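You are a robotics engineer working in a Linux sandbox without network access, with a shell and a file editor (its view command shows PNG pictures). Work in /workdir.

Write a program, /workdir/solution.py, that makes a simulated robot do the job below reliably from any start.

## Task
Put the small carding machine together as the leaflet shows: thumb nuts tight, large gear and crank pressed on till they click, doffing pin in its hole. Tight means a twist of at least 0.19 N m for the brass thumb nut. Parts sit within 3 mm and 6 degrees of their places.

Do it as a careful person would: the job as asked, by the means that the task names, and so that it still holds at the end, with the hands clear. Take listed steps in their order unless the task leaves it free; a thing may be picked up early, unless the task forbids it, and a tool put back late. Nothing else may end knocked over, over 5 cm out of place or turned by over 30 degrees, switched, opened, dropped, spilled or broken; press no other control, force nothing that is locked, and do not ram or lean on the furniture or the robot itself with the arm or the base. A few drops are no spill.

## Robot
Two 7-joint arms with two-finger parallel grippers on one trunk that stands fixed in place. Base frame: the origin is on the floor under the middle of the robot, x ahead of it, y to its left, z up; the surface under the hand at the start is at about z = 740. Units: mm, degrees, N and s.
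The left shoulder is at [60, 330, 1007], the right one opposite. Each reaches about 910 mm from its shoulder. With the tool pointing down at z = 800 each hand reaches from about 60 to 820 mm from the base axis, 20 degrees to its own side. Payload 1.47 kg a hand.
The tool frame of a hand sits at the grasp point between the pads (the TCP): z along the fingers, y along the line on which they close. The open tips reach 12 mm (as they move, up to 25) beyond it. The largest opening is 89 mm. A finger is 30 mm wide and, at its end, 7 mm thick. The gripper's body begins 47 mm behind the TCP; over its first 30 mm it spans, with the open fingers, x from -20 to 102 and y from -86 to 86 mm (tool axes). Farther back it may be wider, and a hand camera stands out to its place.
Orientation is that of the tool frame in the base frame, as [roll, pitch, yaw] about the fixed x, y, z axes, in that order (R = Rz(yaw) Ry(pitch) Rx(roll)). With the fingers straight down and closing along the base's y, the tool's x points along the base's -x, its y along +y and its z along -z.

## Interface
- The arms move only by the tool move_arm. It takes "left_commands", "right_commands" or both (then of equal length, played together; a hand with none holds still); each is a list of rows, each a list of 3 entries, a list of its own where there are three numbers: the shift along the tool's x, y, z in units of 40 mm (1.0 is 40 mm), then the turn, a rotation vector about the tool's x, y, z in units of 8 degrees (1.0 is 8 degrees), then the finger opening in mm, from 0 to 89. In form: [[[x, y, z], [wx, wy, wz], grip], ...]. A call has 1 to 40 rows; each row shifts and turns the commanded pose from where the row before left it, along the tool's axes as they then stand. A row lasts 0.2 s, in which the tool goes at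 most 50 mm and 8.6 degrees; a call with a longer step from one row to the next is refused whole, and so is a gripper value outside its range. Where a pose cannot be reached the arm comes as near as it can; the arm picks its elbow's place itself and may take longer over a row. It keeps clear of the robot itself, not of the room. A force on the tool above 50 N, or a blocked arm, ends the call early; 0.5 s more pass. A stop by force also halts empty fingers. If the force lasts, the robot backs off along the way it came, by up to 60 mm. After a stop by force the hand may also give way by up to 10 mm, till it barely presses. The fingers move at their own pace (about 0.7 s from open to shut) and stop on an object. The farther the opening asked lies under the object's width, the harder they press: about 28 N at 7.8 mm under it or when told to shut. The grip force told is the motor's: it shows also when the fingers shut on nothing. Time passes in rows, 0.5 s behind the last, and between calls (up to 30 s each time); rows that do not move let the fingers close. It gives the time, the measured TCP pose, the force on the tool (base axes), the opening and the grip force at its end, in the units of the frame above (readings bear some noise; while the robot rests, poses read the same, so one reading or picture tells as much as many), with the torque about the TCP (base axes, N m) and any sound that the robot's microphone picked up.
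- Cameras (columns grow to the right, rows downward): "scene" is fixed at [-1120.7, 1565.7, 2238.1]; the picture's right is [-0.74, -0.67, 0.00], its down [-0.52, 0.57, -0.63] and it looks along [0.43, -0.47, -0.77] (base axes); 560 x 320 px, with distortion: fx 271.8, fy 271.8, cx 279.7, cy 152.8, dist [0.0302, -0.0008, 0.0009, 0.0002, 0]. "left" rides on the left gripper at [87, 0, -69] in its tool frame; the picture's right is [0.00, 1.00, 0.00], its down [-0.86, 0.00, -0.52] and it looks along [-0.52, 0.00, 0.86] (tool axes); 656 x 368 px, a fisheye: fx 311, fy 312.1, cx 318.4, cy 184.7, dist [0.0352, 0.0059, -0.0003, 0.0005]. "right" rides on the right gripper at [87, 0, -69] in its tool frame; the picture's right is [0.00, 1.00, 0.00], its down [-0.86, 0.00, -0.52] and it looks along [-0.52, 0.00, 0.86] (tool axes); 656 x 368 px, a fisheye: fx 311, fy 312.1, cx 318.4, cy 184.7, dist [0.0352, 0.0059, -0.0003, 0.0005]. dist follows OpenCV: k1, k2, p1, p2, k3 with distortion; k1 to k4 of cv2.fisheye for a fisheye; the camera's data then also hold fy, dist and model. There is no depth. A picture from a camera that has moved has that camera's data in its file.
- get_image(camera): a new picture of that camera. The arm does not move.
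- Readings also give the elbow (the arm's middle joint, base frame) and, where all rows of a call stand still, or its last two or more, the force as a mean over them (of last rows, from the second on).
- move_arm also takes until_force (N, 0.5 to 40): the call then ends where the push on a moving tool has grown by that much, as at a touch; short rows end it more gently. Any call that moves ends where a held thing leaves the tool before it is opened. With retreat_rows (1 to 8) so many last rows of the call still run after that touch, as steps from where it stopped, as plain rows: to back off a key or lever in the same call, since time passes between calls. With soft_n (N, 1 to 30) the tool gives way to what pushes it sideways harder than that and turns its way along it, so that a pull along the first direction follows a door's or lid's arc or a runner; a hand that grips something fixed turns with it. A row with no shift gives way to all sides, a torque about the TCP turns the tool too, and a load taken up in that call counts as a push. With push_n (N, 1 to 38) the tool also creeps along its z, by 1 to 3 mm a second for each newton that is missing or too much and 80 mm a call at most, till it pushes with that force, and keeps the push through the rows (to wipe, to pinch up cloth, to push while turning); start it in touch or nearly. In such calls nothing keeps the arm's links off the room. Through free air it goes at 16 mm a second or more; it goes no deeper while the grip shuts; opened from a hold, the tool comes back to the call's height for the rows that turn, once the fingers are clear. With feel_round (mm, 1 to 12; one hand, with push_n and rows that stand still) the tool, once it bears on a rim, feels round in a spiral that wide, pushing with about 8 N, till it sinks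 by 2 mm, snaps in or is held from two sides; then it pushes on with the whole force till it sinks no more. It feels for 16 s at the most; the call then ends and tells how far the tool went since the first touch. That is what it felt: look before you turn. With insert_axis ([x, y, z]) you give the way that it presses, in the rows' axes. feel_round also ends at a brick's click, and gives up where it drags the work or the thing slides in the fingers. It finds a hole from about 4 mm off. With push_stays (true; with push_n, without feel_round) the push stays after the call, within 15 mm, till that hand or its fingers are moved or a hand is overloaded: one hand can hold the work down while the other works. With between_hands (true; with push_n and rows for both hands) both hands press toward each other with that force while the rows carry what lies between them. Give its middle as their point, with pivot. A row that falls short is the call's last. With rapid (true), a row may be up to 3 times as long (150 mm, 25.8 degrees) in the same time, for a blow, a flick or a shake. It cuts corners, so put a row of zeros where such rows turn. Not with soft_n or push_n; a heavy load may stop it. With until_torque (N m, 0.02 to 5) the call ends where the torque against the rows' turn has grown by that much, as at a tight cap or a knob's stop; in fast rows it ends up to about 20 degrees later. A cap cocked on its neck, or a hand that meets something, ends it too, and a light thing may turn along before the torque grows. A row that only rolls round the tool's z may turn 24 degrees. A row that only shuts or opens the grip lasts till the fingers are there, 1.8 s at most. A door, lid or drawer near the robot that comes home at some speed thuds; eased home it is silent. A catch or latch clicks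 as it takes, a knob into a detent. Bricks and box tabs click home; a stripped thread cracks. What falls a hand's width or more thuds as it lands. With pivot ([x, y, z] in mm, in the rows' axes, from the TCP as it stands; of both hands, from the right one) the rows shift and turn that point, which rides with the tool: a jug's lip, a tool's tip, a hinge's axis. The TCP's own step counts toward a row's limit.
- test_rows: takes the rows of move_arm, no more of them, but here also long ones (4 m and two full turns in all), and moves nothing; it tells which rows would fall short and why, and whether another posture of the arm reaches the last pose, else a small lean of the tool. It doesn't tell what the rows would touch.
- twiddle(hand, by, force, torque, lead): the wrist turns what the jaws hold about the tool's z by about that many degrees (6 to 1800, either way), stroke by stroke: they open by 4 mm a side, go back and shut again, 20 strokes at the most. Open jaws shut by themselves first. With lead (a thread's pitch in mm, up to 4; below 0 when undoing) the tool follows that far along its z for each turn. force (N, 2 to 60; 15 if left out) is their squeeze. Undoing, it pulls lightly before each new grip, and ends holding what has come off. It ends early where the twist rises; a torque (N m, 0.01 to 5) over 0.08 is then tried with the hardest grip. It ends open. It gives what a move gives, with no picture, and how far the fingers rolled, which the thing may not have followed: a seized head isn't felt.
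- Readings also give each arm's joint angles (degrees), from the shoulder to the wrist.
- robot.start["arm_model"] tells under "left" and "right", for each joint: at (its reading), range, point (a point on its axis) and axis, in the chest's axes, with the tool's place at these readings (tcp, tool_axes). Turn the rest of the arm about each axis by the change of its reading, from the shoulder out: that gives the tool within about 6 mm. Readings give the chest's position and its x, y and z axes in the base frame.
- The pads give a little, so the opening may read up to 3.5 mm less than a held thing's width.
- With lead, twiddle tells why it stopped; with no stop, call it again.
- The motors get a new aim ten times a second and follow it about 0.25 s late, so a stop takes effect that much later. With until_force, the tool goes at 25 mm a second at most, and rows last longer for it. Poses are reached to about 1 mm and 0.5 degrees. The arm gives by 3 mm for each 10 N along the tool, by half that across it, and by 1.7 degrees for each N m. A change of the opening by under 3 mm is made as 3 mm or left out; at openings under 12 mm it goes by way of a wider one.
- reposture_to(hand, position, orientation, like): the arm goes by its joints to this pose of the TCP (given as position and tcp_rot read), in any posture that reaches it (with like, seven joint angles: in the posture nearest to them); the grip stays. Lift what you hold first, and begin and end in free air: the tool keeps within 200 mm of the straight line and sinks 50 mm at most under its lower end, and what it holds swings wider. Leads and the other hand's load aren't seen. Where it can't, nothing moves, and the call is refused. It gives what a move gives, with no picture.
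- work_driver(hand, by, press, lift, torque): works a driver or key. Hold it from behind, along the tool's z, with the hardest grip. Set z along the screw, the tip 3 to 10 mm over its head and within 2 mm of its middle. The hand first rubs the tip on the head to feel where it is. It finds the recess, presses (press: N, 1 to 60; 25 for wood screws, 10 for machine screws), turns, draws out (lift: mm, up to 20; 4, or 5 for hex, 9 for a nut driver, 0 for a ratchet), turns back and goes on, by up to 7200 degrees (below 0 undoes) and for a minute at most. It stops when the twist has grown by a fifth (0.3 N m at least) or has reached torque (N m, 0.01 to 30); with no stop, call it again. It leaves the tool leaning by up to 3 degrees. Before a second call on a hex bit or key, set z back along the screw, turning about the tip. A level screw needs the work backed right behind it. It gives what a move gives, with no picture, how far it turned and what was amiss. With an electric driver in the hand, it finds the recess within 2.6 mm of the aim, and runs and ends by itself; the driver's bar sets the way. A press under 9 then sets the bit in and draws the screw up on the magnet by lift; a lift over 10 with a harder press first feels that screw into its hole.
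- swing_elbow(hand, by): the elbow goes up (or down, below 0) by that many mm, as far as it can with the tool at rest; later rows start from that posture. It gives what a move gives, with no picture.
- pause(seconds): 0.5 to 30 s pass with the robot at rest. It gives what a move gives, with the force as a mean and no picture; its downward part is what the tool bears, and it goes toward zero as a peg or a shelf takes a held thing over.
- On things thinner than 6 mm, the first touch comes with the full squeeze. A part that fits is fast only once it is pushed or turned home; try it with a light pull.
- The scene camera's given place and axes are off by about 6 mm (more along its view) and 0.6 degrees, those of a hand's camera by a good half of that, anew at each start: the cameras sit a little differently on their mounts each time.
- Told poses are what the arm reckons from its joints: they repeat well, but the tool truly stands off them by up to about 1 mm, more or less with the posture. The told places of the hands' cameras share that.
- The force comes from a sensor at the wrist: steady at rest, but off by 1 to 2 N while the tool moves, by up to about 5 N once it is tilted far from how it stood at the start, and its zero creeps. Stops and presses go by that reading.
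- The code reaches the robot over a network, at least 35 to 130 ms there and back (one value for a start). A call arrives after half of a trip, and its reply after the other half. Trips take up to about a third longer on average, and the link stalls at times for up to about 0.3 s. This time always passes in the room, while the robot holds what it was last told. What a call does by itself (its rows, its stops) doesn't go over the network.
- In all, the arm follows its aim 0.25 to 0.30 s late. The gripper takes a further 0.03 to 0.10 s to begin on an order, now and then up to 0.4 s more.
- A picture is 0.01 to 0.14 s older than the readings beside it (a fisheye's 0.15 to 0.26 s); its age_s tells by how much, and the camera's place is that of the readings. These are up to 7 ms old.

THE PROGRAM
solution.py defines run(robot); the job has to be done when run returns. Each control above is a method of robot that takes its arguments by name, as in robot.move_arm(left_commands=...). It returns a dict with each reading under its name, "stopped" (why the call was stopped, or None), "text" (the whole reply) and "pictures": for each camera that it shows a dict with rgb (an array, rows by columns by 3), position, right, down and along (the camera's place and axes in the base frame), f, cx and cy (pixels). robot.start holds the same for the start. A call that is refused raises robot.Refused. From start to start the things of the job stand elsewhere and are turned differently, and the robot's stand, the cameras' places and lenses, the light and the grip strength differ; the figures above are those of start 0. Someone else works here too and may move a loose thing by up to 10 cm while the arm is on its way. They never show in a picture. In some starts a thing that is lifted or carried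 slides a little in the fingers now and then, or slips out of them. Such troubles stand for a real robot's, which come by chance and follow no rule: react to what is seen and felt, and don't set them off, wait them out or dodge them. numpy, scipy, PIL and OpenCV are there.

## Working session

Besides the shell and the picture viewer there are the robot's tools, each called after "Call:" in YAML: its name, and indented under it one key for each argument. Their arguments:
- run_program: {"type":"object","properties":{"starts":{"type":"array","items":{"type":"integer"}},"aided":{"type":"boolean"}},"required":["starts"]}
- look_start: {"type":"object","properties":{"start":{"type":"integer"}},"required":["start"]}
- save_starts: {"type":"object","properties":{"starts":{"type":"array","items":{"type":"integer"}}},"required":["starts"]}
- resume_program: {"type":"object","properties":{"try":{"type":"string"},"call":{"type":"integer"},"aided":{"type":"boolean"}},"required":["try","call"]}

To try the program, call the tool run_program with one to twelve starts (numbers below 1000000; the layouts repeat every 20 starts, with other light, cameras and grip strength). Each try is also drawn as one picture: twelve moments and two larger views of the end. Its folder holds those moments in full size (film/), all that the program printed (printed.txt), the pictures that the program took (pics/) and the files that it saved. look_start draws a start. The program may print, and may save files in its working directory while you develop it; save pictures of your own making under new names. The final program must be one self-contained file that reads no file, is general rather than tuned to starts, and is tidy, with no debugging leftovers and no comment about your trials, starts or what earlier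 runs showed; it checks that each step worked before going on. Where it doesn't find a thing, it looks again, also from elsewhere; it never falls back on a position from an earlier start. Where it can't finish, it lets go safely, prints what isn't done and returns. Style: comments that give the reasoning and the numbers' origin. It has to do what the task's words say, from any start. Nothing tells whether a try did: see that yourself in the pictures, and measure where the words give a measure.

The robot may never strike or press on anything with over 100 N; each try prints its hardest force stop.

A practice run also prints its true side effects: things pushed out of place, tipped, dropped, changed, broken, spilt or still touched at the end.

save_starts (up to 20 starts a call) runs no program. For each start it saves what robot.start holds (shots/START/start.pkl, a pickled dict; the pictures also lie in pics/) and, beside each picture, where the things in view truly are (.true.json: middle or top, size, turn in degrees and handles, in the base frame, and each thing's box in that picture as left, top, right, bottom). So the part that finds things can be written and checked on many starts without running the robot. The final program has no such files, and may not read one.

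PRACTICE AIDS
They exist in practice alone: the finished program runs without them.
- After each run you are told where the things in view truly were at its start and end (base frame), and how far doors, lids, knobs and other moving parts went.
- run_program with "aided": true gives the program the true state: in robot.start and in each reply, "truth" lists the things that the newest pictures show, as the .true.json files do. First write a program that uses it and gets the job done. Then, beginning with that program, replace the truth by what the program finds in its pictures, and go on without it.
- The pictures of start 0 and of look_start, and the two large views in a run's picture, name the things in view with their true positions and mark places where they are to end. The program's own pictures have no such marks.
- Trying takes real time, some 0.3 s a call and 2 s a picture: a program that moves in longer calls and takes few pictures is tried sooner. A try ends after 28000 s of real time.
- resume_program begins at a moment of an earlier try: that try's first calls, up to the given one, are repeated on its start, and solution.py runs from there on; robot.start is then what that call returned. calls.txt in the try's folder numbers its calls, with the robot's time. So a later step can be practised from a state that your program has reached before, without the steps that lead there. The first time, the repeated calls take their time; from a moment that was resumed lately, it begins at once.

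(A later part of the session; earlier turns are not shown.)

```bash
cd /workdir && cat src/30_pictures.py src/35_search.py
```

```text
# ----------------------------------------------------------------------------
# Pictures, and fitting shapes to the edges in them.
# ----------------------------------------------------------------------------

CLEAR_EDGE = 12.0  # colour change per pixel from which an edge counts in full; grain makes about 3
WIDE_REACH = 30  # pixels: some 20 mm from the usual viewing distance
TABLE_TINT = np.array([-0.07, -0.09, 0.0])  # the table's log(R/G), log(B/G) against those of grey


def tints(rgb):
    """log(R/G), log(B/G) and log(G); the offset keeps grain in dark pixels from counting."""
    red, green, blue = np.moveaxis(np.log(rgb + 8), -1, 0)
    return np.stack([red - green, blue - green, green], -1)


def table_tint(pictures):
    """The tint of the greenest quarter of what the pictures show between the arms."""
    grid = plan_grid((350, -500), (750, 500), 6, TABLE).reshape(-1, 3)
    seen = np.concatenate([tints(p.sample(p.project(grid[p.shows(grid)])[None])[0]) for p in pictures])
    seen = seen[seen[:, 2] > np.median(seen[:, 2]) - 0.5]
    greenness = -3 * seen[:, 0] - seen[:, 1]
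    return np.median(seen[greenness > np.percentile(greenness, 75)], 0)


def plan_grid(low, high, cell, z):
    x, y = np.meshgrid(np.arange(low[0], high[0], cell), np.arange(low[1], high[1], cell), indexing="ij")
    return np.stack([x, y, z + 0 * x], -1)


class Picture:
    def __init__(self, data, tool, width, mount, tint):
        """tool, width: the hand's pose and opening; mount: the true camera in the told one's frame;
        tint: the table's, as this camera shows it."""
        self.rgb = cv2.GaussianBlur(data["rgb"].astype(np.float32), (0, 0), 0.6)
        axes = np.array([data["right"], data["down"], data["along"]], float).T
        self.told = pose(data["position"], Rotation.from_matrix(axes).as_matrix())
        self.focal = np.array([data["f"], data["fy"]])
        self.centre = np.array([data["cx"], data["cy"]])
        self.dist = data["dist"]
        self.hand = Thing("hand", hand_shape(round(width), whole=False), tool)
        self.tint, self.painted = tint, {}
        self.remount(mount)

    def remount(self, mount):
        self.camera = self.told @ mount
        self.eye = self.camera[:3, 3]

    def _stretch(self, angle):
        k, t = self.dist, angle ** 2
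        return 1 + t * (k[0] + t * (k[1] + t * (k[2] + t * k[3])))

    def project(self, points, camera=None):
        camera = self.camera if camera is None else camera
        p = (np.asarray(points, float) - camera[:3, 3]) @ camera[:3, :3]
        r = np.hypot(p[..., 0], p[..., 1]) + 1e-9
        angle = np.minimum(np.arctan2(r, p[..., 2]), 1.6)
        return self.centre + self.focal * p[..., :2] * (angle * self._stretch(angle) / r)[..., None]

    def ray(self, pixels):
        p = (np.asarray(pixels, float) - self.centre) / self.focal
        angle = r = np.linalg.norm(p, axis=-1, keepdims=True) + 1e-9
        for _ in range(6):
            angle = r / self._stretch(angle)
        return np.concatenate([p / r * np.sin(angle), np.cos(angle)], -1) @ self.camera[:3, :3].T

    def at_height(self, pixels, z):
        ray = self.ray(pixels)
        return self.eye + ray * (z - self.eye[2]) / np.minimum(ray[..., 2:], -1e-3)

    def inside(self, pixels, margin=4):
        """Within the picture, and short of the lens's dark corners."""
        size = np.array(self.rgb.shape[1::-1])
        return (((pixels > margin) & (pixels < size - 1 - margin)).all(-1)
                & (np.linalg.norm((pixels - self.centre) / self.focal, axis=-1) < 1.05))

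    def sample(self, pixels, image=None):
        pixels = pixels.astype(np.float32)
        return cv2.remap(self.rgb if image is None else image, pixels[..., 0], pixels[..., 1],
                         cv2.INTER_LINEAR, borderMode=cv2.BORDER_REPLICATE)

    def looks_like(self, paint):
        """For each pixel, how well it goes with this paint, from 0 to 1."""
        if paint not in self.painted:
            red, blue, lightness = np.moveaxis(tints(self.rgb) - (self.tint - TABLE_TINT).astype(np.float32), -1, 0)
            values = np.degrees(np.arctan2(-blue, red)), np.hypot(red, blue), lightness
            fades = 6, 0.25 * max(paint.saturation[0], 0.1), 0.12
            beyond = [(value - np.clip(value, *span)) / fade for value, span, fade in zip(values, paint, fades)]
            self.painted[paint] = np.exp(-sum(b ** 2 for b in beyond))
        return self.painted[paint]

    def shows(self, points, others=()):
        """Which points are in view: hidden neither by the hand nor by the other things."""
        seen = self.inside(self.project(points))
        rays = unit(points - self.eye)
        for thing in [self.hand, *others]:
            way = thing.middle - self.eye
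            doubt = seen & (way @ way - (rays @ way) ** 2 < thing.shape.radius ** 2)
            if doubt.any():
                back, grow = inverse(thing.T), 1.0 if thing is self.hand else -0.15
                seen[doubt] = ~thing.shape.hides(apply(back, points[doubt]), apply(back, self.eye), grow)
        return seen

    def outline(self, shape, T, others=()):
        """The shape's edge points in view: their rows in shape.outline, places in the shape's frame,
        pixels, and unit normals in the picture."""
        edges = shape.outline(apply(inverse(T), self.eye))
        rows = np.flatnonzero(self.shows(apply(T, edges[:, :3]), [Thing("", shape, T), *others]))
        points = edges[rows, :3]
        pixels = self.project(apply(T, points))
        along = unit(self.project(apply(T, points + 0.1 * edges[rows, 3:])) - pixels)
        return rows, points, pixels, along[:, ::-1] * (1, -1)

    def peaks(self, pixels, normals, reach):
        """Along each normal, in half pixels from -reach to reach: how steep an edge peaks there
        (else 0), and its exact offset."""
        offsets = np.arange(-reach - 1, reach + 1.01, 0.5)
        across = pixels[:, None] + normals[:, None] * offsets[:, None]
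        along = (normals[:, ::-1] * (1, -1))[:, None]
        profile = sum(self.sample(across + along * k) for k in (-1, 0, 1)) / 3
        slope = np.linalg.norm(profile[:, 2:] - profile[:, :-2], axis=2)
        before, here, after = slope[:, :-2], slope[:, 1:-1], slope[:, 2:]
        peak = (here >= before) & (here > after)
        return here * peak, offsets[2:-2] + 0.25 * peak * (before - after) / np.minimum(before - 2 * here + after, -1e-6)

    def find_edges(self, pixels, normals, reach):
        """The offset along each normal of the likeliest edge within reach, and its steepness."""
        steepness, offsets = self.peaks(pixels, normals, reach)
        best = np.arange(len(pixels)), np.argmax(np.sqrt(steepness) * np.exp(-(offsets / reach) ** 2), 1)
        return offsets[best], steepness[best]

    def match(self, pixels, normals, reach):
        """Offsets to the edges, and weights that play down faint and far ones."""
        offsets, steepness = self.find_edges(pixels, normals, reach)
        return offsets, np.minimum(steepness / CLEAR_EDGE, 1) ** 2 / (1 + (3 * offsets / reach) ** 2)


def best_change(peaks, J, slack, x):
    """Search widely for the change of x that puts most edge points on peaks; J tells how each
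    point moves with it. Keeps the best guesses and scatters round them, ever more narrowly."""
    random = np.random.default_rng(0)
    pick = random.permutation(len(J))[:500]
    peaks, J = np.minimum(peaks[pick] / CLEAR_EDGE, 1).astype(np.float32) ** 2, J[pick]
    guesses = np.vstack([0 * x, 1.3 * slack * random.normal(size=(2500, len(x))) - x])
    for blur in (2.5, 2.0, 1.5, 1.2, 1.0, 0.8):
        worth = np.zeros_like(peaks)
        for k in range(-int(4 * blur), int(4 * blur) + 1):
            worth = np.maximum(worth, np.roll(peaks, k, 1) * np.exp(-(k / 2 / blur) ** 2))
        worth[:, [0, -1]] = 0
        column = np.clip(2 * J @ guesses.T + peaks.shape[1] / 2, 0, peaks.shape[1] - 1).astype(int)
        score = np.take_along_axis(worth, column, 1).sum(0) - (((x + guesses) / slack) ** 2).sum(1)
        best = guesses[np.argsort(-score)[:40]]
        scatter = np.linalg.cholesky(np.linalg.inv(J.T @ J / len(J) * (2.5 / blur) ** 2 + np.diag((3 / slack) ** 2)))
        guesses = np.vstack([best, best.repeat(20, 0) + random.normal(size=(800, len(x))) @ scatter.T])
    return best[0]


def align(sightings, x, slack, searches):
    """Change the numbers x, which are expected within slack of zero, till the shapes' edges lie on
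    those in the pictures. A sighting is a picture, a shape, its pose as a function of x, and the
    things that may hide it. Gives x and the spread that is left in it."""
    slack = spread = np.maximum(slack, 1e-3)
    for reach in [WIDE_REACH] * searches + [2.5, 2, 1.5]:
        J, found = [], []
        for picture, shape, place, others in sightings:
            T = place(x)
            _, points, pixels, normals = picture.outline(shape, T, others)
            if len(points):
                varied = np.array([apply(place(x + dx), points) for dx in 1e-3 * np.eye(len(x))])
                J.append(((picture.project(varied) - pixels) * normals).sum(2).T / 1e-3)
                found.append(picture.peaks(pixels, normals, reach)[0] if reach == WIDE_REACH
                             else np.stack(picture.match(pixels, normals, reach), 1))
        if not J:
            break
        J, found = np.concatenate(J), np.concatenate(found)
        if reach == WIDE_REACH:
            x = x + best_change(found, J, slack, x)
        else:
            offsets, weights = found.T
            H = J.T @ (J * weights[:, None]) + np.diag(slack ** -2.0)
            x = x + np.linalg.solve(H, J.T @ (weights * offsets) - x / slack ** 2)
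            spread = np.sqrt(np.diag(np.linalg.inv(H)))
    return x, spread


def fit(shape, expected, pictures, slack, pivot=None, others=(), searches=1):
    """The pose near the expected one at which the shape fits the pictures best. slack tells how far
    off it may be: three shifts and three turns in the pivot's frame (else at its middle, in base axes)."""
    pivot = pose(apply(expected, shape.middle)) if pivot is None else pivot
    local = inverse(pivot) @ expected

    def place(x):
        return pivot @ nudge(x) @ local
    return place(align([(picture, shape, place, others) for picture in pictures], np.zeros(6), slack, searches)[0])


def calibrate(pictures, things, others, searches):
    """Find how a camera truly sits on its mount, from things that stand flat at known heights and
    are seen from all sides. Moves the things and the pictures' cameras; gives the mount."""
    def place(x, k, picture):
        T = things[k].T @ standing(x[6 + 3 * k], x[7 + 3 * k], 0, x[8 + 3 * k])
        return T if picture is None else picture.camera @ inverse(nudge(x)) @ inverse(picture.camera) @ T

    sightings = [(picture, thing.shape, functools.partial(place, k=k, picture=picture),
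                  [other for other in others if other is not thing])
                 for k, thing in enumerate(things) for picture in pictures]
    slack = np.r_[2, 2, 4, 0.4, 0.4, 0.4, np.tile((3, 3, 1.5), len(things))]
    x, _ = align(sightings, 0 * slack, slack, searches)
    for k, thing in enumerate(things):
        thing.T = place(x, k, None)
    mount = inverse(pictures[0].told) @ pictures[0].camera @ nudge(x)
    for picture in pictures:
        picture.remount(mount)
    return mount


def agreement(shape, T, pictures, others=()):
    """The share of the shape's edges in view that the pictures bear out."""
    found = [np.zeros(3)]
    for picture in pictures:
        _, _, pixels, normals = picture.outline(shape, T, others)
        if len(pixels):
            offsets, steepness = picture.find_edges(pixels, normals, 2)
            found.append(np.minimum(steepness / CLEAR_EDGE, 1) * np.exp(-offsets ** 2))
    return np.concatenate(found).mean()




def plan_view(pictures, paint, grid, others=()):
    """For each point of a grid, how well the pictures agree that there is this paint. What lies
    higher or lower falls on other points in each picture, so the geometric mean thins it out."""
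    total, count = np.full(grid.shape[:2], 0.3 * np.log(0.1)), np.full(grid.shape[:2], 0.3)
    for picture in pictures:
        seen = picture.shows(grid.reshape(-1, 3), others).reshape(count.shape)
        total += seen * np.log(0.1 + picture.sample(picture.project(grid), picture.looks_like(paint)))
        count += seen
    return np.exp(total / count) - 0.1
# ----------------------------------------------------------------------------
# Searching for things: their paint in a plan view gives guesses, their edges decide.
# ----------------------------------------------------------------------------

LYING_Z = TABLE + 7  # things lie on the table, on a tray's floor (6 up) or on its rim or chocks (13 up)


def bare_table(pictures, grid):
    """From 0 to 1, whether some picture shows the table's green at each point of the grid."""
    total = sum(p.shows(grid.reshape(-1, 3)).reshape(grid.shape[:2]) * p.sample(p.project(grid), p.looks_like(GREEN))
                for p in pictures)
    return np.minimum(total, 1)


def stencil(shape, T, cell):
    """Weights for a plan view, about the shape's middle: plus on its outline from above, minus on a band round it."""
    half = int((shape.radius + 12) / cell) + 1
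    grid = plan_grid((-half * cell,) * 2, ((half + 0.5) * cell,) * 2, cell, -500) + apply(T, shape.middle)
    covered = shape.hides(apply(inverse(T), grid.reshape(-1, 3)), apply(inverse(T), 1e6 * Z)).reshape(grid.shape[:2])
    away = cv2.distanceTransform(np.uint8(~covered), cv2.DIST_L2, 3) * cell
    band = (away > 3) & (away < 8 + cell)
    return np.float32(covered / covered.sum() - band / band.sum())


def guesses(kind, rest, plan, low, high, count):
    """The likeliest poses of a thing that lies in this way, between the corners low and high, each
    with its score. plan gives the plan view on a grid."""
    cell = np.clip(kind.painted.radius / 25, 2, 5)
    middle = apply(rest, kind.painted.middle)
    grid = plan_grid(low, high, cell, (LYING_Z if kind.paint else TABLE) + middle[2] * bool(kind.paint))
    view, weights = np.float32(plan(grid)), stencil(kind.painted, rest, cell)
    around = (kind.period or 1) if abs(rest[2, 2]) > 0.99 else 360
    found = []
    # Steps of yaw that move the thing's ends by 8 mm leave less than the edge fit can make up.
    for yaw in np.linspace(0, around, int(np.radians(around) * kind.shape.radius / 8) + 1, endpoint=False):
        spin = cv2.getRotationMatrix2D((len(weights) // 2,) * 2, yaw, 1)
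        score = cv2.filter2D(view, -1, cv2.warpAffine(weights, spin, weights.shape), borderType=cv2.BORDER_REPLICATE)
        peaks = np.argwhere((score == cv2.dilate(score, np.ones((9, 9)))) & (score > max(0.05, 0.4 * score.max())))
        for i, j in peaks[np.argsort(-score[tuple(peaks.T)])[:count]]:
            T = standing(*grid[i, j, :2], LYING_Z if kind.paint else TABLE, yaw) @ shift(*-middle[:2]) @ rest
            found.append((score[i, j], T))
    return sorted(found, key=lambda guess: -guess[0])


def paint_share(kind, T, pictures, others=()):
    """How much of what the thing would show of its painted part has that paint."""
    found = [np.zeros(1)]
    for picture in pictures:
        points = apply(T, kind.painted.skin[::1 + len(kind.painted.skin) // 300])
        points = points[picture.shows(points, [Thing("", kind.shape, T), *others])]
        if len(points):
            found.append(picture.sample(picture.project(points)[None], picture.looks_like(kind.paint))[0])
    return np.concatenate(found).mean()


def worth(kind, T, pictures, others):
    """How well the pictures bear out this pose."""
    edges = agreement(kind.shape, T, pictures, others)
    return edges * (0.5 + 0.5 * paint_share(kind, T, pictures, others)) if kind.paint else edges


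def candidates(kind, rests, pictures, low, high, others, count):
    """Poses fitted from the best guesses, with their worth, the best first."""
    def plan(grid):
        return plan_view(pictures, kind.paint, grid, others) if kind.paint else 1 - bare_table(pictures, grid)

    lean = np.degrees(6 / kind.shape.radius)
    slack = np.array([4, 4, 4, lean, lean, lean] if kind.paint else [5, 5, 0, 0, 0, lean])
    found = []
    for rest in rests:
        tried = []
        for score, T in guesses(kind, rest, plan, low, high, count):
            if len(tried) < count and not any(np.less(kind.deviation(T, U), (10, 2.2 * lean)).all() for U in tried):
                tried.append(T)
                T = fit(kind.shape, T, pictures, slack, others=others)
                found.append((worth(kind, T, pictures, others), T, score))
    return sorted(found, key=lambda candidate: -candidate[0])
```

```bash
cd /workdir && cat src/50_arm.py dev/build.py dev/debug.py dev/lib.py dev/par.sh dev/s2.py
```

```text
# ----------------------------------------------------------------------------
# The arms.
# ----------------------------------------------------------------------------

# From robot.start["arm_model"]: the links' lengths and how far each is bent off its own axis,
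# and the wrist joint's place behind the TCP and beside the tool's axis.
UPPER_ARM, UPPER_BEND, FOREARM, FOREARM_BEND = 297.7, np.radians(10.2), 351.2, np.radians(12.7)
HAND_LENGTH, WRIST_OFFSET = 247.0, 76.0

Posture = collections.namedtuple("Posture", "joints elbow wrist")


class Trouble(Exception):
    """A step did not go as it should."""


class Arm:
    def __init__(self, robot, side):
        self.robot, self.side = robot, side
        self.outward = 1 if side == "left" else -1
        self.shoulder = np.array([60.0, 330.0 * self.outward, 1007.0])
        self.mount, self.tint = np.eye(4), None
        self.grip = 89.0
        self.held = None  # the thing in the fingers,
        self.hold = None  # and its pose in the tool frame
        self.read(robot.start)

    def read(self, reply):
        def reading(name):
            return reply[f"{self.side}_{name}"]
        self.T = pose(reading("position"), Rotation.from_euler("xyz", reading("tcp_rot"), degrees=True).as_matrix())
        self.force, self.torque = np.array(reading("ft_force")), np.array(reading("wrist_torque"))
        self.width, self.squeeze = reading("width"), reading("grip_force")
        self.joints = np.array(reading("joint angles"))
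        self.reply = reply
        if self.held:
            self.held.T = self.T @ self.hold
        return reply["stopped"]

    def posture(self, T):
        """Joint angles, elbow and wrist for a tool pose, with the elbow upright over the line from
        shoulder to wrist; None beyond reach. The wrist's offset depends on where the forearm
        comes from, hence the few rounds."""
        x, _, z = T[:3, :3].T
        offset = unit(np.cross(z, np.cross(T[:3, 3] - self.shoulder + 300 * Z * z[2], z)))
        for _ in range(5):
            wrist = T[:3, 3] - HAND_LENGTH * z - WRIST_OFFSET * offset
            way = wrist - self.shoulder
            span = np.clip(np.linalg.norm(way), 150, UPPER_ARM + FOREARM - 1)
            slope = np.arccos(unit(way)[2])
            upper = slope - np.arccos((span ** 2 + UPPER_ARM ** 2 - FOREARM ** 2) / (2 * span * UPPER_ARM))
            fore = slope + np.arccos((span ** 2 + FOREARM ** 2 - UPPER_ARM ** 2) / (2 * span * FOREARM)) + FOREARM_BEND
            out = unit(way * (1, 1, 0))
            axis = out * np.sin(fore) + Z * np.cos(fore)
            hinge = unit(np.cross(axis, z))
            offset = np.cross(z, hinge)
        if not 200 < np.linalg.norm(way) < UPPER_ARM + FOREARM - 6:
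            return None
        q = np.array([heading(out), np.degrees(upper - UPPER_BEND), 0, np.degrees(fore - upper + UPPER_BEND),
                      angle_about(axis, np.cross(Z, out), hinge), angle_between(axis, z), angle_about(z, offset, x)])
        q[::2] *= -self.outward
        return Posture(q, self.shoulder + UPPER_ARM * (out * np.sin(upper) + Z * np.cos(upper)), wrist)

    def axes_at(self, q):
        """The tool's orientation at these joint angles."""
        signed = np.where(np.arange(7) % 2, q, -self.outward * np.asarray(q)) + (0, 0, 0, 0, 0, 0, 180)
        return functools.reduce(np.matmul, map(turn, (Z, Y, Z, Y, Z, Y, Z), signed))[:3, :3]

    def path(self, A, B, step, spin):
        """Poses from A to B, at most step and spin apart. Large turns go the way round that the
        last joint allows."""
        distance, angle = gap(A, B)
        a, b = self.posture(A), self.posture(B)
        if a and b and abs(a.joints[6] - b.joints[6]) > 120 and angle > 15:
            half = pose((A[:3, 3] + B[:3, 3]) / 2, self.axes_at((a.joints + b.joints) / 2))
            return self.path(A, half, step, spin) + self.path(half, B, step, spin)
        count = 1 + int(max(distance / step, angle / spin))
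        return [between(A, B, (k + 1) / count) for k in range(count)]

    def rows(self, goals, step, spin):
        poses = [self.T]
        for goal in goals:
            poses += self.path(poses[-1], goal, step, spin)
        steps = [inverse(A) @ B for A, B in zip(poses, poses[1:])]
        return [[(D[:3, 3] / 40).tolist(), (rotation_vector(D) / 8).tolist(), self.grip] for D in steps]

    def still(self, count=1):
        return [[[0, 0, 0], [0, 0, 0], self.grip]] * count

    def play(self, rows, **options):
        """Run the rows; gives the reason if they were stopped."""
        for first in range(0, len(rows), 40):
            stopped = self.read(self.robot.move_arm(**{f"{self.side}_commands": rows[first:first + 40]}, **options))
            if stopped:
                return stopped
        return None

    def go(self, *goals, step=45, spin=8):
        """Move through free air. Rows add up small errors, so a long way may need a second go."""
        stopped = self.play(self.rows(goals, step, spin) + self.still())
        if not stopped and 2 < gap(self.T, goals[-1])[0] < 15:
            stopped = self.play(self.rows(goals[-1:], step, spin) + self.still())
        distance, angle = gap(self.T, goals[-1])
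        if stopped or distance > 4 or angle > 3:
            raise Trouble(f"the {self.side} arm did not get through: {stopped or 'out of reach'}")

    def straighten(self, T):
        """Go to T by the joints, so as to arrive with the elbow upright."""
        angles = Rotation.from_matrix(T[:3, :3]).as_euler("xyz", degrees=True)
        self.read(self.robot.reposture_to(hand=self.side, position=T[:3, 3].tolist(), orientation=angles.tolist(),
                                          like=self.posture(T).joints.tolist()))

    def creep(self, goal, force=5, step=3):
        """Move gently till the goal or a touch; tells whether it touched."""
        return bool(self.play(self.rows([goal], step, 2) + self.still(), until_force=force))

    def jaws(self, width):
        self.grip = float(np.clip(width, 0, 89))
        self.play(self.still(2))

    def rest(self, seconds=0.5):
        self.read(self.robot.pause(seconds=seconds))

    def look(self):
        data = self.robot.get_image(camera=self.side)["pictures"][self.side]
        return Picture(data, self.T, self.width, self.mount, self.tint)


"""build.py [--final] [--from RUNDIR CALL] extra.py..."""
import sys,glob,pickle,base64,zlib,os
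os.chdir('/workdir'); a=sys.argv[1:]
src=''.join(open(f).read().rstrip('\n')+'\n\n\n' for f in sorted(glob.glob('src/*.py')))
if a[:1]==['--final']: out=src.rstrip('\n')+'\n'
else:
    out=src
    if a[:1]==['--from']:
        d=glob.glob(f'runs/{a[1]}*')[0]
        out+=f"_N0={a[2]}\n_STATE='{base64.b64encode(zlib.compress(open(f'{d}/state_{a[2]}.pkl','rb').read())).decode()}'\n"; a=a[3:]
    else: out+='_STATE=None\n'
    out+=open('dev/debug.py').read()+''.join(open(f).read() for f in a)
compile(out,'s','exec'); open('solution.py','w').write(out); print(len(out.split('\n')),'lines')
# ---- development only ----
import pickle as _pk, base64 as _b64, time as _time, zlib as _zl, traceback as _tb
_LOG=open('log.txt','w'); _PICS=open('pics.stream','wb'); _N=[globals().get('_N0',0)]; _NP=[0]
def _f(x):
    if isinstance(x,np.ndarray) and x.shape==(4,4): return f'<{np.round(x[:3,3],1).tolist()} hx{heading(x[:3,0]):.1f} z{np.round(x[:3,2],3).tolist()}>'
    if isinstance(x,(np.ndarray,float,np.floating)): return np.round(x,2).tolist()
    return x
def log(*a): print(' '.join(str(_f(x)) for x in a).replace(', ',','),file=_LOG,flush=True)
class _Spy:
    def __init__(s,robot): s._r=robot; s.start=robot.start; s.Refused=robot.Refused
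    def __getattr__(s,name):
        def call(**k):
            _N[0]+=1
            try: r=getattr(s._r,name)(**k)
            except s.Refused as e: log(f'  #{_N[0]} {name} REFUSED',e); raise
            side=k.get('hand') or k.get('camera') or ('right' if 'right_commands' in k and 'left_commands' not in k else 'left' if 'left_commands' in k else getattr(s,'_side') if '_side' in s.__dict__ else 'left')
            s._side=side
            opts={a:(len(b) if 'commands' in a else _f(b)) for a,b in k.items() if a not in('hand','camera')}
            extra=[l for l in r['text'].split('\n') if l and not l.startswith(('left_','right_','chest','t:','stops so far')) and 'joints allow' not in l]
            if name in('get_image',): log(f'  #{_N[0]} image {side} P{_NP[0]}')
            elif side+'_position' in r: log(f'  #{_N[0]} t{r["t"]:.0f} {side[0]} {name[:5]}',*[f'{a[:7]}={b}' for a,b in opts.items()],r[side+'_position'],r[side+'_tcp_rot'],'F',r[side+'_ft_force'],'M',r[side+'_wrist_torque'],'w',r[side+'_width'],r[side+'_grip_force'],'q',[round(q) for q in r[side+'_joint angles']],'ely',round(r[side+'_elbow'][1]),*[e.replace('stopped in row','STOP').replace('the force on the tool changed by as much as was asked; the commanded pose now lies on the row','touch').replace("'s line, as far along as the tool got",'')[:260] for e in extra])
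            else: log(f'  #{_N[0]} {name}',*extra)
            return r
        return call
_look=Arm.look
def _spylook(s):
    data=s.robot.get_image(camera=s.side)['pictures'][s.side]; c=dict(data); c['rgb']=cv2.imencode('.png',data['rgb'])[1]
    c.update(tcp=(s.T[:3,3],s.T[:3,:3]),hand=s.side,width=s.width,mount=s.mount,tint=s.tint,call=_N[0],things=[(t.name,t.T) for t in getattr(_JOB[0],'things',[])] if _JOB else [])
    _pk.dump(c,_PICS); _PICS.flush(); p=Picture(data,s.T,s.width,s.mount,s.tint); p.number=_NP[0]; _NP[0]+=1
    return p
Arm.look=_spylook
_JOB=[]
def _shapes(): return {k:v for k,v in globals().items() if isinstance(v,Shape)}
def checkpoint(job,tag):
    names={id(v):k for k,v in _shapes().items()}
    st=dict(things=[(t.name,names.get(id(t.shape)),t.T,{k:v for k,v in t.__dict__.items() if k not in('name','shape','T') and isinstance(v,(int,float,bool,str,np.ndarray,type(None)))}) for t in job.things],
        arms={a.side:dict(mount=a.mount,grip=a.grip,hold=a.hold,held=job.things.index(a.held) if a.held else None) for a in (job.left,job.right)},
        extra={k:v for k,v in job.__dict__.items() if isinstance(v,(int,float,bool,str,np.ndarray,set))},call=_N[0])
    _pk.dump(st,open(f'state_{_N[0]}.pkl','wb')); log(f'== CHECKPOINT {_N[0]} {tag}')
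def restore(job):
    st=_pk.loads(_zl.decompress(_b64.b64decode(_STATE))); job.things=[]
    for n,s,T,d in st['things']:
        t=Thing(n,globals()[s],T); t.__dict__.update(d); job.things.append(t)
    for a in (job.left,job.right):
        d=st['arms'][a.side]; a.mount,a.grip,a.hold=d['mount'],d['grip'],d['hold']; a.held=None if d['held'] is None else job.things[d['held']]
    job.__dict__.update(st['extra'])
import glob,pickle,sys,os
os.chdir('/workdir')
_src=''.join(open(f).read() for f in sorted(glob.glob('/workdir/src/*.py')))
exec(compile(_src,'all','exec'))
def overlay(pic,items,crop=None,zoom=3,others=(),size=None):
    im=np.clip(pic.rgb,0,255).astype(np.uint8)[:,:,::-1]; pts=[]
    for sh,T in items: pts.append(pic.outline(sh,T,others)[2])
    allp=np.concatenate(pts)
    if crop is None:
        c=pic.project(apply(items[0][1],items[0][0].middle)) if not len(allp) else (allp.min(0)+allp.max(0))/2
        h=30 if not len(allp) else (allp.max(0)-allp.min(0)).max()/2+8
        crop=(c[0]-h,c[1]-h,2*h,2*h)
    if size: zoom=size/crop[2]
    M=np.array([[zoom,0,-crop[0]*zoom],[0,zoom,-crop[1]*zoom]])
    im=cv2.warpAffine(im,M,(int(round(crop[2]*zoom)),int(round(crop[3]*zoom))),flags=cv2.INTER_CUBIC)
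    for k,p in enumerate(pts):
        for u,v in (p-crop[:2])*zoom: cv2.circle(im,(int(u*16),int(v*16)),12,[(255,255,0),(255,0,255),(0,255,0)][k%3],-1,cv2.LINE_AA,4)
    return im
def sheet(ims,name,cols=4):
    h=max(i.shape[0] for i in ims); w=max(i.shape[1] for i in ims); rows=-(-len(ims)//cols)
    out=np.zeros((rows*h,cols*w,3),np.uint8)
    for k,i in enumerate(ims): out[k//cols*h:k//cols*h+i.shape[0],k%cols*w:k%cols*w+i.shape[1]]=i
    cv2.imwrite(name,out)
def survey(path,mounts=None):
    return [Picture(c,pose(*c['tcp']),c['width'],np.eye(4) if mounts is None else mounts[c['hand']]) for c in pickle.load(open(path,'rb'))]
def dimfit(make,dims,Ts,pics,sig,mount=None,reaches=(8,6,4,3,3,2,2,1.5,1.5),others=(),dsig=3):
    """joint fit of named dims, poses of several instances (in own frame, prior sig) and maybe the mount"""
    names=list(dims); d0=np.array([dims[n] for n in names],float); nd=len(names); x=np.zeros(nd+6*len(Ts)+6)
    prior=np.concatenate([np.full(nd,float(dsig)),np.tile(sig,len(Ts)),[20,20,20,3,3,3] if mount is not None else np.full(6,1e-6)]).astype(float)
    M0=[inverse(p.told)@p.camera for p in pics] if mount is None else [mount]*len(pics)
    mk=lambda v: make(**dict(zip(names,v)))
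    for reach in reaches:
        sh=mk(d0+x[:nd]); shs=[mk(d0+x[:nd]+1e-4*np.eye(nd)[k]) for k in range(nd)]; H=np.diag(1/prior**2); g=-x/prior**2; res=[]
        for p,m in zip(pics,M0):
            p.remount(m@nudge(x[-6:]))
            for i,T0 in enumerate(Ts):
                o=nd+6*i; T=T0@nudge(x[o:o+6]); rows,P,uv,n=p.outline(sh,T,others)
                if not len(P): continue
                off,st=p.find_edges(uv,n,reach); J=np.zeros((len(P),len(x))); e=apply(inverse(T),p.eye)
                f=lambda q:((q-uv)*n).sum(1)/1e-4
                for k in range(nd):
                    E=shs[k].outline(e)
                    if len(E)==len(sh.outline(e)): J[:,k]=f(p.project(apply(T,E[rows,:3])))
                for k in range(6):
                    dx=1e-4*np.eye(6)[k]
                    J[:,o+k]=f(p.project(apply(T0@nudge(x[o:o+6]+dx),P))); J[:,k-6]=f(p.project(apply(T,P),p.told@m@nudge(x[-6:]+dx)))
                w=np.minimum(st/15,1)**2/(1+(off/(reach/3))**2)/0.5**2
                H+=J.T@(J*w[:,None]); g+=J.T@(w*off); res.append(off[st>10])
        x+=np.linalg.solve(H,g)
    for p,m in zip(pics,M0): p.remount(m@nudge(x[-6:]))
    sd=np.sqrt(np.diag(np.linalg.inv(H)))
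    print(' '.join(f'{n}={v:.1f}'+('?' if s>0.3 else '') for n,v,s in zip(names,d0+x[:nd],sd)),'| med',np.round(np.median(abs(np.concatenate(res))),2))
    Ts=[T@nudge(x[nd+6*i:nd+6*i+6]) for i,T in enumerate(Ts)]
    for T in Ts: print('   ',np.round(T[:3,3],1),np.round(heading(T[:3,0]),1),np.round(angle_between(T[:3,2],Z),1))
    if mount is not None: mount=mount@nudge(x[-6:]); print('mount',np.round(mount[:3,3],2),np.round(rotation_vector(mount),2))
    return dict(zip(names,d0+x[:nd])),Ts,mount
def ortho(p,T,x0,x1,y0,y1,res,grid=10):
    xx,yy=np.meshgrid(np.arange(x0,x1,res),np.arange(y1,y0,-res))
    im=np.clip(p.sample(p.project(apply(T,np.stack([xx,yy,xx*0],-1)))),0,255).astype(np.uint8)[:,:,::-1].copy()
    for x in range(int(np.ceil(x0/grid))*grid,x1,grid):
        u=int(round((x-x0)/res)); cv2.line(im,(u,0),(u,8),(255,255,0),1)
        if x%(2*grid)==0: cv2.putText(im,str(x),(u-8,20),0,0.35,(255,255,0),1)
    for y in range(int(np.ceil(y0/grid))*grid,y1,grid):
        v=int(round((y1-y)/res)); cv2.line(im,(0,v),(8,v),(255,255,0),1)
        if y%(2*grid)==0: cv2.putText(im,str(y),(10,v+4),0,0.35,(255,255,0),1)
    return im
def stream(run):
    d=glob.glob(f'/workdir/runs/{run}*')[0]; f=open(d+'/pics.stream','rb'); out=[]
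    while True:
        try: c=pickle.load(f)
        except EOFError: break
        out.append(c)
    return out
def topic(c,mount=None):
    c=dict(c); c['rgb']=cv2.imdecode(c['rgb'],1); p=Picture(c,pose(*c['tcp']),c['width'],c['mount'] if mount is None else mount,c.get('tint')); p.raw=c['rgb']; p.things=c.get('things'); p.side=c['hand']; return p
np.set_printoptions(suppress=True,precision=2,linewidth=200)
SETS=['017_start%d'%n for n in (20,21,22,23,24)]+['019_start45']+['017_start26','017_start27','019_start48','017_start29']+['018_start%d'%n for n in range(30,40)]
def dataset(i):
    P=[topic(c) for c in stream(SETS[i])[:20]]; d=glob.glob(f'/workdir/runs/{SETS[i]}')[0]
    for s in('left','right'):
        Q=[p for p in P if p.side==s]; t=table_tint(Q[:5 if SETS[i]>'018' else 4])
        for p in Q: p.tint=t
    return [p for p in P if p.side=='left'],[p for p in P if p.side=='right'],pickle.load(open(d+'/truth.pkl','rb'))
KIND=dict(frame=('FRAME',0),block=('BLOCK',0),pan=('PAN',0),roller=('ROLLER',0),drum=('DRUM',0),rail=('RAIL',0),post=('POST',0),gear=('SMALL_GEAR',0),packing=('BRUSH',0),pin=('PIN',0),nut=('NUT',0))
def truth_things(tr):
    out=[]
    for t in tr:
        k=[k for k in KIND if k in t['name']][0]; sh=globals()[KIND[k][0]]; R=turn(Z,t['yaw'])
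        if k in('roller','drum'): R=R@turn(X,90)
        th=Thing(k,sh,pose(t['centre'])@R@pose(-sh.middle)); th.tilt=t['tilt']; out.append(th)
    get=lambda n:[t for t in tr if n in t['name']][0]
    pan,drum=get('pan'),get('drum')
    out.append(Thing('ltray',TRAY,standing(*pan['centre'][:2],740,pan['yaw']+90)@shift(-110.4,70.6,0)))
    out.append(Thing('rtray',TRAY,standing(*drum['centre'][:2],740,drum['yaw']+90)@shift(-64,58.5,0)))
    out[0].T[2,3]=740
    return out
def calibrated(i):
    L,R,tr=dataset(i); c=pickle.load(open('/workdir/tmp/cal.pkl','rb'))[i]; th=truth_things(tr)
    for t,(n,T) in zip(th,c['things']): t.T=T
    for p in L+R: p.remount(c[p.side])
    return L,R,th
#!/bin/bash
# par.sh script : runs it on the 20 layouts, two at a time
export OMP_NUM_THREADS=1 OPENBLAS_NUM_THREADS=1
python3 $1 0 1 2 3 4 5 6 7 8 9 > tmp/o1 2>&1 & python3 $1 10 11 12 13 14 15 16 17 18 19 > tmp/o2 2>&1; wait; cat tmp/o1 tmp/o2
def run(robot):
    truth=robot.start['truth']; truth=truth['things'] if isinstance(truth,dict) else truth
    _pk.dump(truth,open('truth.pkl','wb'))
    get=lambda n:[t for t in truth if n in t['name']][0]
    robot=_Spy(robot); L,R=Arm(robot,'left'),Arm(robot,'right')
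    pan,drum,fr=get('pan'),get('drum'),get('frame')
    lt=standing(*pan['centre'][:2],740,pan['yaw']+90)@shift(-110.4,70.6,0)
    rt=standing(*drum['centre'][:2],740,drum['yaw']+90)@shift(-64,58.5,0)
    def view(A,T):
        try: A.go(T); A.look()
        except Trouble as e: log('TROUBLE',e)
    for A in (L,R):
        try: A.straighten(down(400,300*A.outward,1130,180))
        except robot.Refused as e: log('TROUBLE',e)
    for A,tray in ((R,rt),(L,lt)):
        s=A.outward
        for x,y,yaw in ((380,250,45),(480,130,90),(620,240,180),(480,330,270),(380,300,315)): view(A,down(x,y*s,1130,yaw*s))
        c=fr['centre']
        view(A,down(c[0]-30,c[1]+70*s,1010,270*s))
        at=lambda x,y,yaw,z=950: down(*apply(tray,[x,y*s,0])[:2],z,yaw*s)
        for v in ((-30,40,270),(50,0,180),(-30,-70,90),(-70,-20,40)): view(A,at(*v))
        A.go(moved(A.T,Z*100)); A.go(down(360,330*s,1100,180))
```

```bash
cd /workdir && cat tmp/g.py tmp/cal.py; cat dev/x.py; cat dev/e7.py dev/e8.py; cat shots/0/pics/*scene*.true.json | head -c 2500; ls runs
```

```text
exec(open('dev/lib.py').read())
import time
NAME=dict(packing='brush',gear='small gear',ltray='tray',rtray='tray')
for i in map(int,sys.argv[1:]):
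    L,R,th=calibrated(i); n=5 if SETS[i]>'018' else 4; out=[]; t0=time.time()
    for name,count in (('frame',4),('tray',4),('drum',12),('roller',8),('crank',12),('large gear',2)):
        k=KINDS[name]; tray=th[-1]; P=R
        if k.paint: lo,hi=tray.T[:2,3]-250,tray.T[:2,3]+250
        else: lo,hi=(200,-750),(900,750); P=L[:n]+R[:n]
        C=candidates(k,k.rests[:1],P,lo,hi,[th[0],th[-1]] if k.paint else [],count)
        ts=[t for t in th if NAME.get(t.name,t.name)==name]
        ok=lambda T: any(np.less(k.deviation(T,t.T),(5,4)).all() for t in ts)
        if not ts: ok=lambda T: np.less(k.deviation(T,C[0][1]),(5,4)).all()
        out.append(f'{name[:4]}:'+','.join(f'{w:.2f}'+('*' if ok(T) else '') for w,T,s in C[:1]+[c for c in C[1:] if ok(c[1])!=ok(C[0][1])][:1]))
    print(i,' '.join(out),round(time.time()-t0))
exec(open('dev/lib.py').read())
import time
res={}
for i in range(20):
    L,R,tr=dataset(i); th=truth_things(tr); by={t.name:t for t in th}; res[i]={}
    F0=by['frame'].T.copy()
    for P,tray in ((L,by['ltray']),(R,by['rtray'])):
        t=time.time(); by['frame'].T=F0.copy()
        for x in (tray,by['frame']): x.T=fit(x.shape,x.T,P,np.array([5,5,.01,.01,.01,2]))
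        for k in range(2): m=calibrate(P,[tray,by['frame']],th,1 if k==0 else 0)
        res[i][P[0].side]=m
        print(i,P[0].side[0],m[:3,3],rotation_vector(m),'agree',np.round([agreement(x.shape,x.T,P,[o for o in th if o is not x]) for x in (tray,by['frame'])],2),'frame',by['frame'].T[:2,3]-F0[:2,3],round(time.time()-t,1))
    res[i]['things']=[(t.name,t.T) for t in th]
pickle.dump(res,open('tmp/cal.pkl','wb'))
class J:
    def __init__(s,robot):
        s.robot=robot=_Spy(robot); s.left,s.right=Arm(robot,'left'),Arm(robot,'right'); _JOB.append(s)
        if _STATE: restore(s); return
        s.left.mount,s.right.mount=nudge([0.09,2.92,-8.32,.24,-.09,.42]),nudge([-.78,3.16,-6.25,.09,-.01,-.09])
        st=standing; lying=lambda x,y,z,h: st(x,y,z,h)@turn(Y,90)
        s.things=[Thing(*a) for a in [('frame',FRAME,st(493.7,-56.5,740,-18.5)),('ltray',TRAY,st(480.6,314.9,740)),('rtray',TRAY,st(497.9,-362.4,740,8.5)),('rack',RACK,st(470.9,244.1,746)),
          ('b0',BLOCK,st(422.8,262.9,746,-9.7)),('b1',BLOCK,st(395.7,320.1,746,-89.6)),('b2',BLOCK,st(360.9,261,746,-138.6)),('b3',BLOCK,st(341,422,746,12)),
          ('n0',NUT,st(342.6,316.9,746)),('n1',NUT,st(342.7,366.8,746)),('n2',NUT,st(383,192,752.5)),('n3',NUT,st(300,270,743)),
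          ('p0',POST,st(470.9,244.1,760)),('p1',POST,st(470.9,280.2,760)),('r0',RAIL,st(510.5,375.2,753)),('r1',RAIL,st(510.5,419.2,753)),
          ('brush',BRUSH,st(567.7,329.3,747,-90)),('pan',PAN,st(590.1,244.3,746,-90)),('pin',PIN,st(470.5,208.4,745)),
          ('drum',DRUM,lying(586.2,-409.7,799.4,188.8)),('roller',ROLLER,lying(567.4,-285.7,767.9,188.8)),
          ('lg',LARGE_GEAR,st(393.3,-319.3,746)),('sg',SMALL_GEAR,st(425.7,-420.9,746)),('crank',CRANK,st(370.3,-422.2,746,-81.5))]]
    def __getitem__(s,n): return [t for t in s.things if t.name==n][0]
    def others(s,*ts): return [t for t in s.things if t not in ts]
    def clear(s,A,G,w,*skip):
        h=hand_shape(round(w)); return min(clearance(h,G,s.others(A.held,*skip)),apply(G,h.corners)[:,2].min()-TABLE)
    def travel(s,A,T,z=950,step=45,spin=8):
        up=lambda P: moved(P,Z*max(0,z-P[2,3]))
        A.go(up(A.T),up(T),T,step=step,spin=spin)
    def park(s,A): s.travel(A,down(330,450*A.outward,1000,180))
    def pick_best(s,A,Gs,w,*skip):
        def cost(G):
            c=s.clear(A,G,w,*skip); tw=abs(A.split(G)[5]); return -min(c,4)*10+max(0,tw-140)*2+tw*0.01
        G=min(Gs,key=cost); log('grasp',G,'clear',s.clear(A,G,w,*skip),'twist',A.split(G)[5]); return G
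    def refit(s,t,pics,slack=(4,4,.3,.2,.2,5)):
        near=[o for o in s.others(t) if o.name!='hand' and np.linalg.norm(o.middle-t.middle)<o.shape.radius+t.shape.radius+80]
        T,sd=fit(t.shape,t.T,pics,np.array(slack,float),others=near); log('refit',t.name,T,'moved',T[:3,3]-t.T[:3,3],rotation_vector(T@inverse(t.T)),'sd',sd,'agree',agreement(t.shape,T,pics,near)); t.T=T
    def inhand(s,A,p,slack=(2,.3,1,.5,3,.5)):
        t=A.held; T,sd=fit(t.shape,t.T,[p],np.array(slack,float),pivot=A.T@shift(0,0,18)); D=inverse(A.T)@T@inverse(A.hold)
        log('inhand',t.name,apply(D,[0,0,18])-[0,0,18],rotation_vector(D),'sd',sd,'agree',agreement(t.shape,T,[p])); t.T=T; A.hold=inverse(A.T)@T
    def pick(s,A,t,grasps,w,lift=60,close=0,step=10,slack=(4,4,.3,.2,.2,5)):
        G=s.pick_best(A,[t.T@g for g in grasps],w); g=inverse(t.T)@G
        A.grip=w; s.travel(A,G@shift(0,0,-60)); s.refit(t,[A.look()],slack); G=t.T@g
        A.go(G@shift(0,0,-25),step=20)
        if A.creep(G,6,4): raise Trouble('touch')
        A.jaws(close); A.held,A.hold=t,inverse(A.T)@t.T
        A.go(moved(A.T,Z*lift),step=step); A.rest()
    def release(s,A,w,back=50):
        t=A.held; A.held=None; A.jaws(w); A.go(A.T@shift(0,0,-back),step=15); return t
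    def place(s,A,locals_,above,w,feel=3,push=10,slack=(2,.3,1,.5,3,.5),step=45,spin=8,z=950):
        F=s['frame']; t=A.held
        local=min(locals_,key=lambda S: abs(A.split(F.T@S@inverse(A.hold))[5])); S=F.T@local
        log('seat clear',s.clear(A,S@inverse(A.hold),w))
        s.travel(A,moved(S,Z*(above+30))@inverse(A.hold),z=z,step=step,spin=spin); p=A.look(); s.inhand(A,p,slack); S=F.T@local
        A.go(moved(S,Z*(above+6))@inverse(A.hold),step=8); A.look()
        hit=A.creep(moved(S,-Z*2)@inverse(A.hold),4,2); log('at',apply(inverse(F.T),t.T[:3,3])-local[:3,3])
        if feel and t.T[2,3]>S[2,3]+2:
            A.play(A.still(3),push_n=push,feel_round=feel); log('at',apply(inverse(F.T),t.T[:3,3])-local[:3,3])
        return S
    def check(s,A,t,S):
        s.refit(t,[A.look()],(2,2,2,3,3,3)); log('rel',inverse(S)@t.T)
    def frame_fit(s,A):
        F=s['frame']; P=[]
        for a in (90,-90):
            s.travel(A,F.T@down(0,0,215,a),z=960); P.append(A.look())
        s.refit(F,P,(4,4,.01,.01,.01,2)); s.carry()
    def carry(s):
        F=s['frame']
        for t in s.things:
            if getattr(t,'seat',None) is not None: t.T=F.T@t.seat
    def rel(s,t,local): D=inverse(s['frame'].T@local)@t.T; return np.r_[D[:3,3],rotation_vector(D)]
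def run(robot):
    j=J(robot); L,R=j.left,j.right; F=j['frame']
    try:
        L.grip=50; tau=10
        for n,x,y,tipz,dia,length in (('sg',60,-75,11.4,21.2,33),('lg',-19,-75,12,25.4,18),('crank',60,-93,4,23.6,15)):
            t=j[n]
            B=F.T@down(x,88,66+22.5,-90); log('brace clear',j.clear(L,B,50)); j.travel(L,moved(B,Z*60)); L.go(B,step=10); L.creep(moved(B,-F.T[:3,1]*8),3,1)
            g=lambda a: standing(0,0,tipz,a)@DOWN@turn(Y,-tau)@shift(0,0,-24.8)
            j.pick(R,t,[g(a) for a in (range(0,360,15) if n!='crank' else (0,))],dia+12,lift=70)
            gx=inverse(R.hold)[:3,0]; a=heading(-gx)
            local=pose((x,y,78),np.array([(0,0,-1),(1,0,0),(0,-1,0)]).T)@turn(Z,-a); S=F.T@local
            H=lambda h: S@shift(0,0,h)@inverse(R.hold)
            log('seat clear',j.clear(R,H(0),dia+8))
            j.travel(R,moved(H(length+40),Z*60),z=930); R.go(H(length+25),step=15); j.inhand(R,R.look(),(2,.3,.5,.5,2,.5)); R.go(H(length+6),step=4); R.look(); log('rel',j.rel(t,local))
            R.creep(H(0),3,1); log('rel',j.rel(t,local))
            axis=(R.T[:3,:3].T@-S[:3,2]).tolist()
            R.play(R.still(3),push_n=12 if n=='sg' else 36,feel_round=3,insert_axis=axis); log('rel',j.rel(t,local),'left force',R.reply['left_ft_force']); R.look()
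            j.release(R,dia+8,30); R.look(); R.go(moved(R.T,Z*80),step=20); R.look(); t.seat=local
            L.go(moved(L.T,F.T[:3,1]*6)); L.go(moved(L.T,Z*80)); checkpoint(j,n)
    except Trouble as e: log('TROUBLE',e); L.look(); R.look()
def run(robot):
    j=J(robot); L,R=j.left,j.right; F=j['frame']
    try:
        j.travel(R,down(420,-330,1000,180)); L.grip=89; j.frame_fit(L)
        L.grip=50; tau=10
        for n,x,y,tipz,dia,length in (('crank',60,-93,4,23.6,15),):
            t=j[n]
            B=F.T@down(x,95,66+22.5,-90); j.travel(L,moved(B,Z*60)); L.go(B,step=10); L.creep(moved(B,-F.T[:3,1]*14),3,1)
            g=lambda a: standing(0,0,tipz,a)@DOWN@turn(Y,-tau)@shift(0,0,-24.8)
            j.pick(R,t,[g(0)],dia+12,lift=70)
            local=pose((x,y,78),np.array([(0,0,-1),(1,0,0),(0,-1,0)]).T); S=F.T@local
            H=lambda h: S@shift(0,0,h)@inverse(R.hold)
            j.travel(R,moved(H(length+40),Z*60),z=930); R.go(H(length+25),step=15); p=R.look(); j.inhand(R,p,(2,.3,.5,.5,2,.5)); j.refit(F,[p],(2,2,2,.01,.01,.5)); S=F.T@local; R.go(H(length+6),step=4); R.look(); log('rel',j.rel(t,local))
            R.creep(H(0),3,1); log('rel',j.rel(t,local))
            axis=(R.T[:3,:3].T@-S[:3,2]).round(3).tolist()
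            R.play(R.still(3),push_n=36,feel_round=3,insert_axis=axis); log('rel',j.rel(t,local),'left force',R.reply['left_ft_force']); R.look()
            j.release(R,dia+8,45); R.look(); R.go(moved(R.T,Z*100),step=20); R.look(); t.seat=local
            L.go(moved(L.T,F.T[:3,1]*8)); L.go(moved(L.T,Z*80)); checkpoint(j,n)
        j.travel(R,down(420,-330,1000,180)); L.grip=89; F.T[2,3]=740; j.frame_fit(L)
        for n,x,y in (('n1',140,-61),):
            t=j[n]; j.pick(L,t,[down(0,0,8+24.8,a) for a in range(0,360,30)],36)
            S=j.place(L,[standing(x,y,96.3,a) for a in range(0,360,30)],9,34,feel=0,slack=(2,.3,.5,.01,.01,.01)); L.held=None; checkpoint(j,n+' on')
            for k in range(4):
                L.read(j.robot.twiddle(hand='left',by=1800,lead=1.0,torque=0.25))
                if L.reply['stopped']: break
            log(L.reply['text'][-200:],list(L.reply))
            L.grip=38; L.go(S@down(0,0,8+24.8,heading(-(inverse(S)@L.T)[:3,0])+60*np.sign(L.split(L.T)[5])*-1)); L.jaws(0); L.rest()
            for k in range(5): L.play([[[0,0,0],[0,0,0.5/8],0]]+L.still(2))
            L.play([[[0,0,0],[0,0,1/8],0]]*20,until_torque=0.1); L.rest()
            L.jaws(38); L.go(L.T@shift(0,0,-50),step=15); t.T=S; j.check(L,t,S); checkpoint(j,n)
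    except Trouble as e: log('TROUBLE',e); L.look(); R.look()
{"time_s": 0.0, "things": [{"name": "carder frame", "centre": [530.0, -68.0, 792.0], "size": [320.0, 140.0, 105.0], "yaw": -17.0, "tilt": 0, "foot_top_z": [740.0, 845.0], "box": [252, 50, 281, 75]}, {"name": "bronze bearing block", "centre": [461.0, 321.0, 757.0], "size": [32.0, 25.0, 22.0], "yaw": -90.0, "tilt": 0, "foot_top_z": [746.0, 768.0]}, {"name": "bronze bearing block", "centre": [416.0, 260.0, 757.0], "size": [32.0, 25.0, 22.0], "yaw": -90.0, "tilt": 0, "foot_top_z": [746.0, 768.0]}, {"name": "bronze bearing block", "centre": [406.0, 320.0, 757.0], "size": [32.0, 25.0, 22.0], "yaw": -90.0, "tilt": 0, "foot_top_z": [746.0, 768.0]}, {"name": "bronze bearing block", "centre": [362.0, 215.0, 757.0], "size": [32.0, 25.0, 22.0], "yaw": -90.0, "tilt": 0, "foot_top_z": [746.0, 768.0]}, {"name": "white feed pan", "centre": [601.0, 245.0, 767.0], "size": [98.0, 102.0, 42.0], "yaw": -90.0, "tilt": 0, "foot_top_z": [746.0, 788.0], "box": [229, 71, 245, 81]}, {"name": "small toothed roller", "centre": [541.0, -279.0, 767.0], "size": [43.0, 43.0, 172.0], "yaw": -80.0, "tilt": 90, "foot_top_z": [746.0, 789.0]}, {"name": "large toothed drum", "centre": [555.0, -404.0, 800.0], "size": [108.0, 107.0, 187.0], "yaw": -80.0, "tilt": 90, "foot_top_z": [746.0, 853.0], "box": [281, 38, 296, 51]}, {"name": "dark cap rail", "centre": [521.0, 420.0, 759.0], "size": [262.0, 18.0, 12.0], "yaw": 0.0, "tilt": 0, "foot_top_z": [753.0, 765.0], "box": [217, 80, 239, 95]}, {"name": "black brush post", "centre": [481.0, 281.0, 795.0], "size": [14.0, 14.0, 70.0], "yaw": -90.0, "tilt": 0, "foot_top_z": [760.0, 830.0]}, {"name": "dark cap rail", "centre": [521.0, 376.0, 759.0], "size": [262.0, 18.0, 12.0], "yaw": 0.0, "tilt": 0, "foot_top_z":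 [753.0, 765.0], "box": [221, 78, 243, 92]}, {"name": "black brush post", "centre": [482.0, 245.0, 795.0], "size": [14.0, 14.0, 70.0], "yaw": -90.0, "tilt": 0, "foot_top_z": [760.0, 830.0]}, {"name": "small orange gear", "centre": [431.0, -433.0, 755.0], "size": [36.0, 36.0, 18.0], "yaw": 179.0, "tilt": 0, "foot_top_z": [746.0, 764.0]}, {"name": "small packing brush", "centre": [578.0, 330.0, 760.0], "size": [22.0, 148.0, 26.0], "yaw": -90.0, "tilt": 0, "foot_top_z": [747.0, 773.0], "box": [225, 75, 238, 84]}, {"name": "red doffing pin", "centre": [483.0, 207.0, 805.0], "size": [19.0, 19.0, 118.0], "yaw": -90.0, "tilt": 3, "foot_top_z": [745.0, 865.0]}, {"name": "brass thumb nut", "centre": [353.0, 417.0, 755.0], "size": [26.0, 26.0, 18.0], "yaw":002_start1
003_start0
004_start0
005_start14
006_start14
007_start14
008_start14
009_start14
010_start14
011_start14
012_start14
013_start14
014_start14
015_start14
016_start14
017_start20
017_start21
017_start22
017_start23
017_start24
017_start25
017_start26
017_start27
017_start28
017_start29
018_start30
018_start31
018_start32
018_start33
018_start34
018_start35
018_start36
018_start37
018_start38
018_start39
019_start45
019_start48
```

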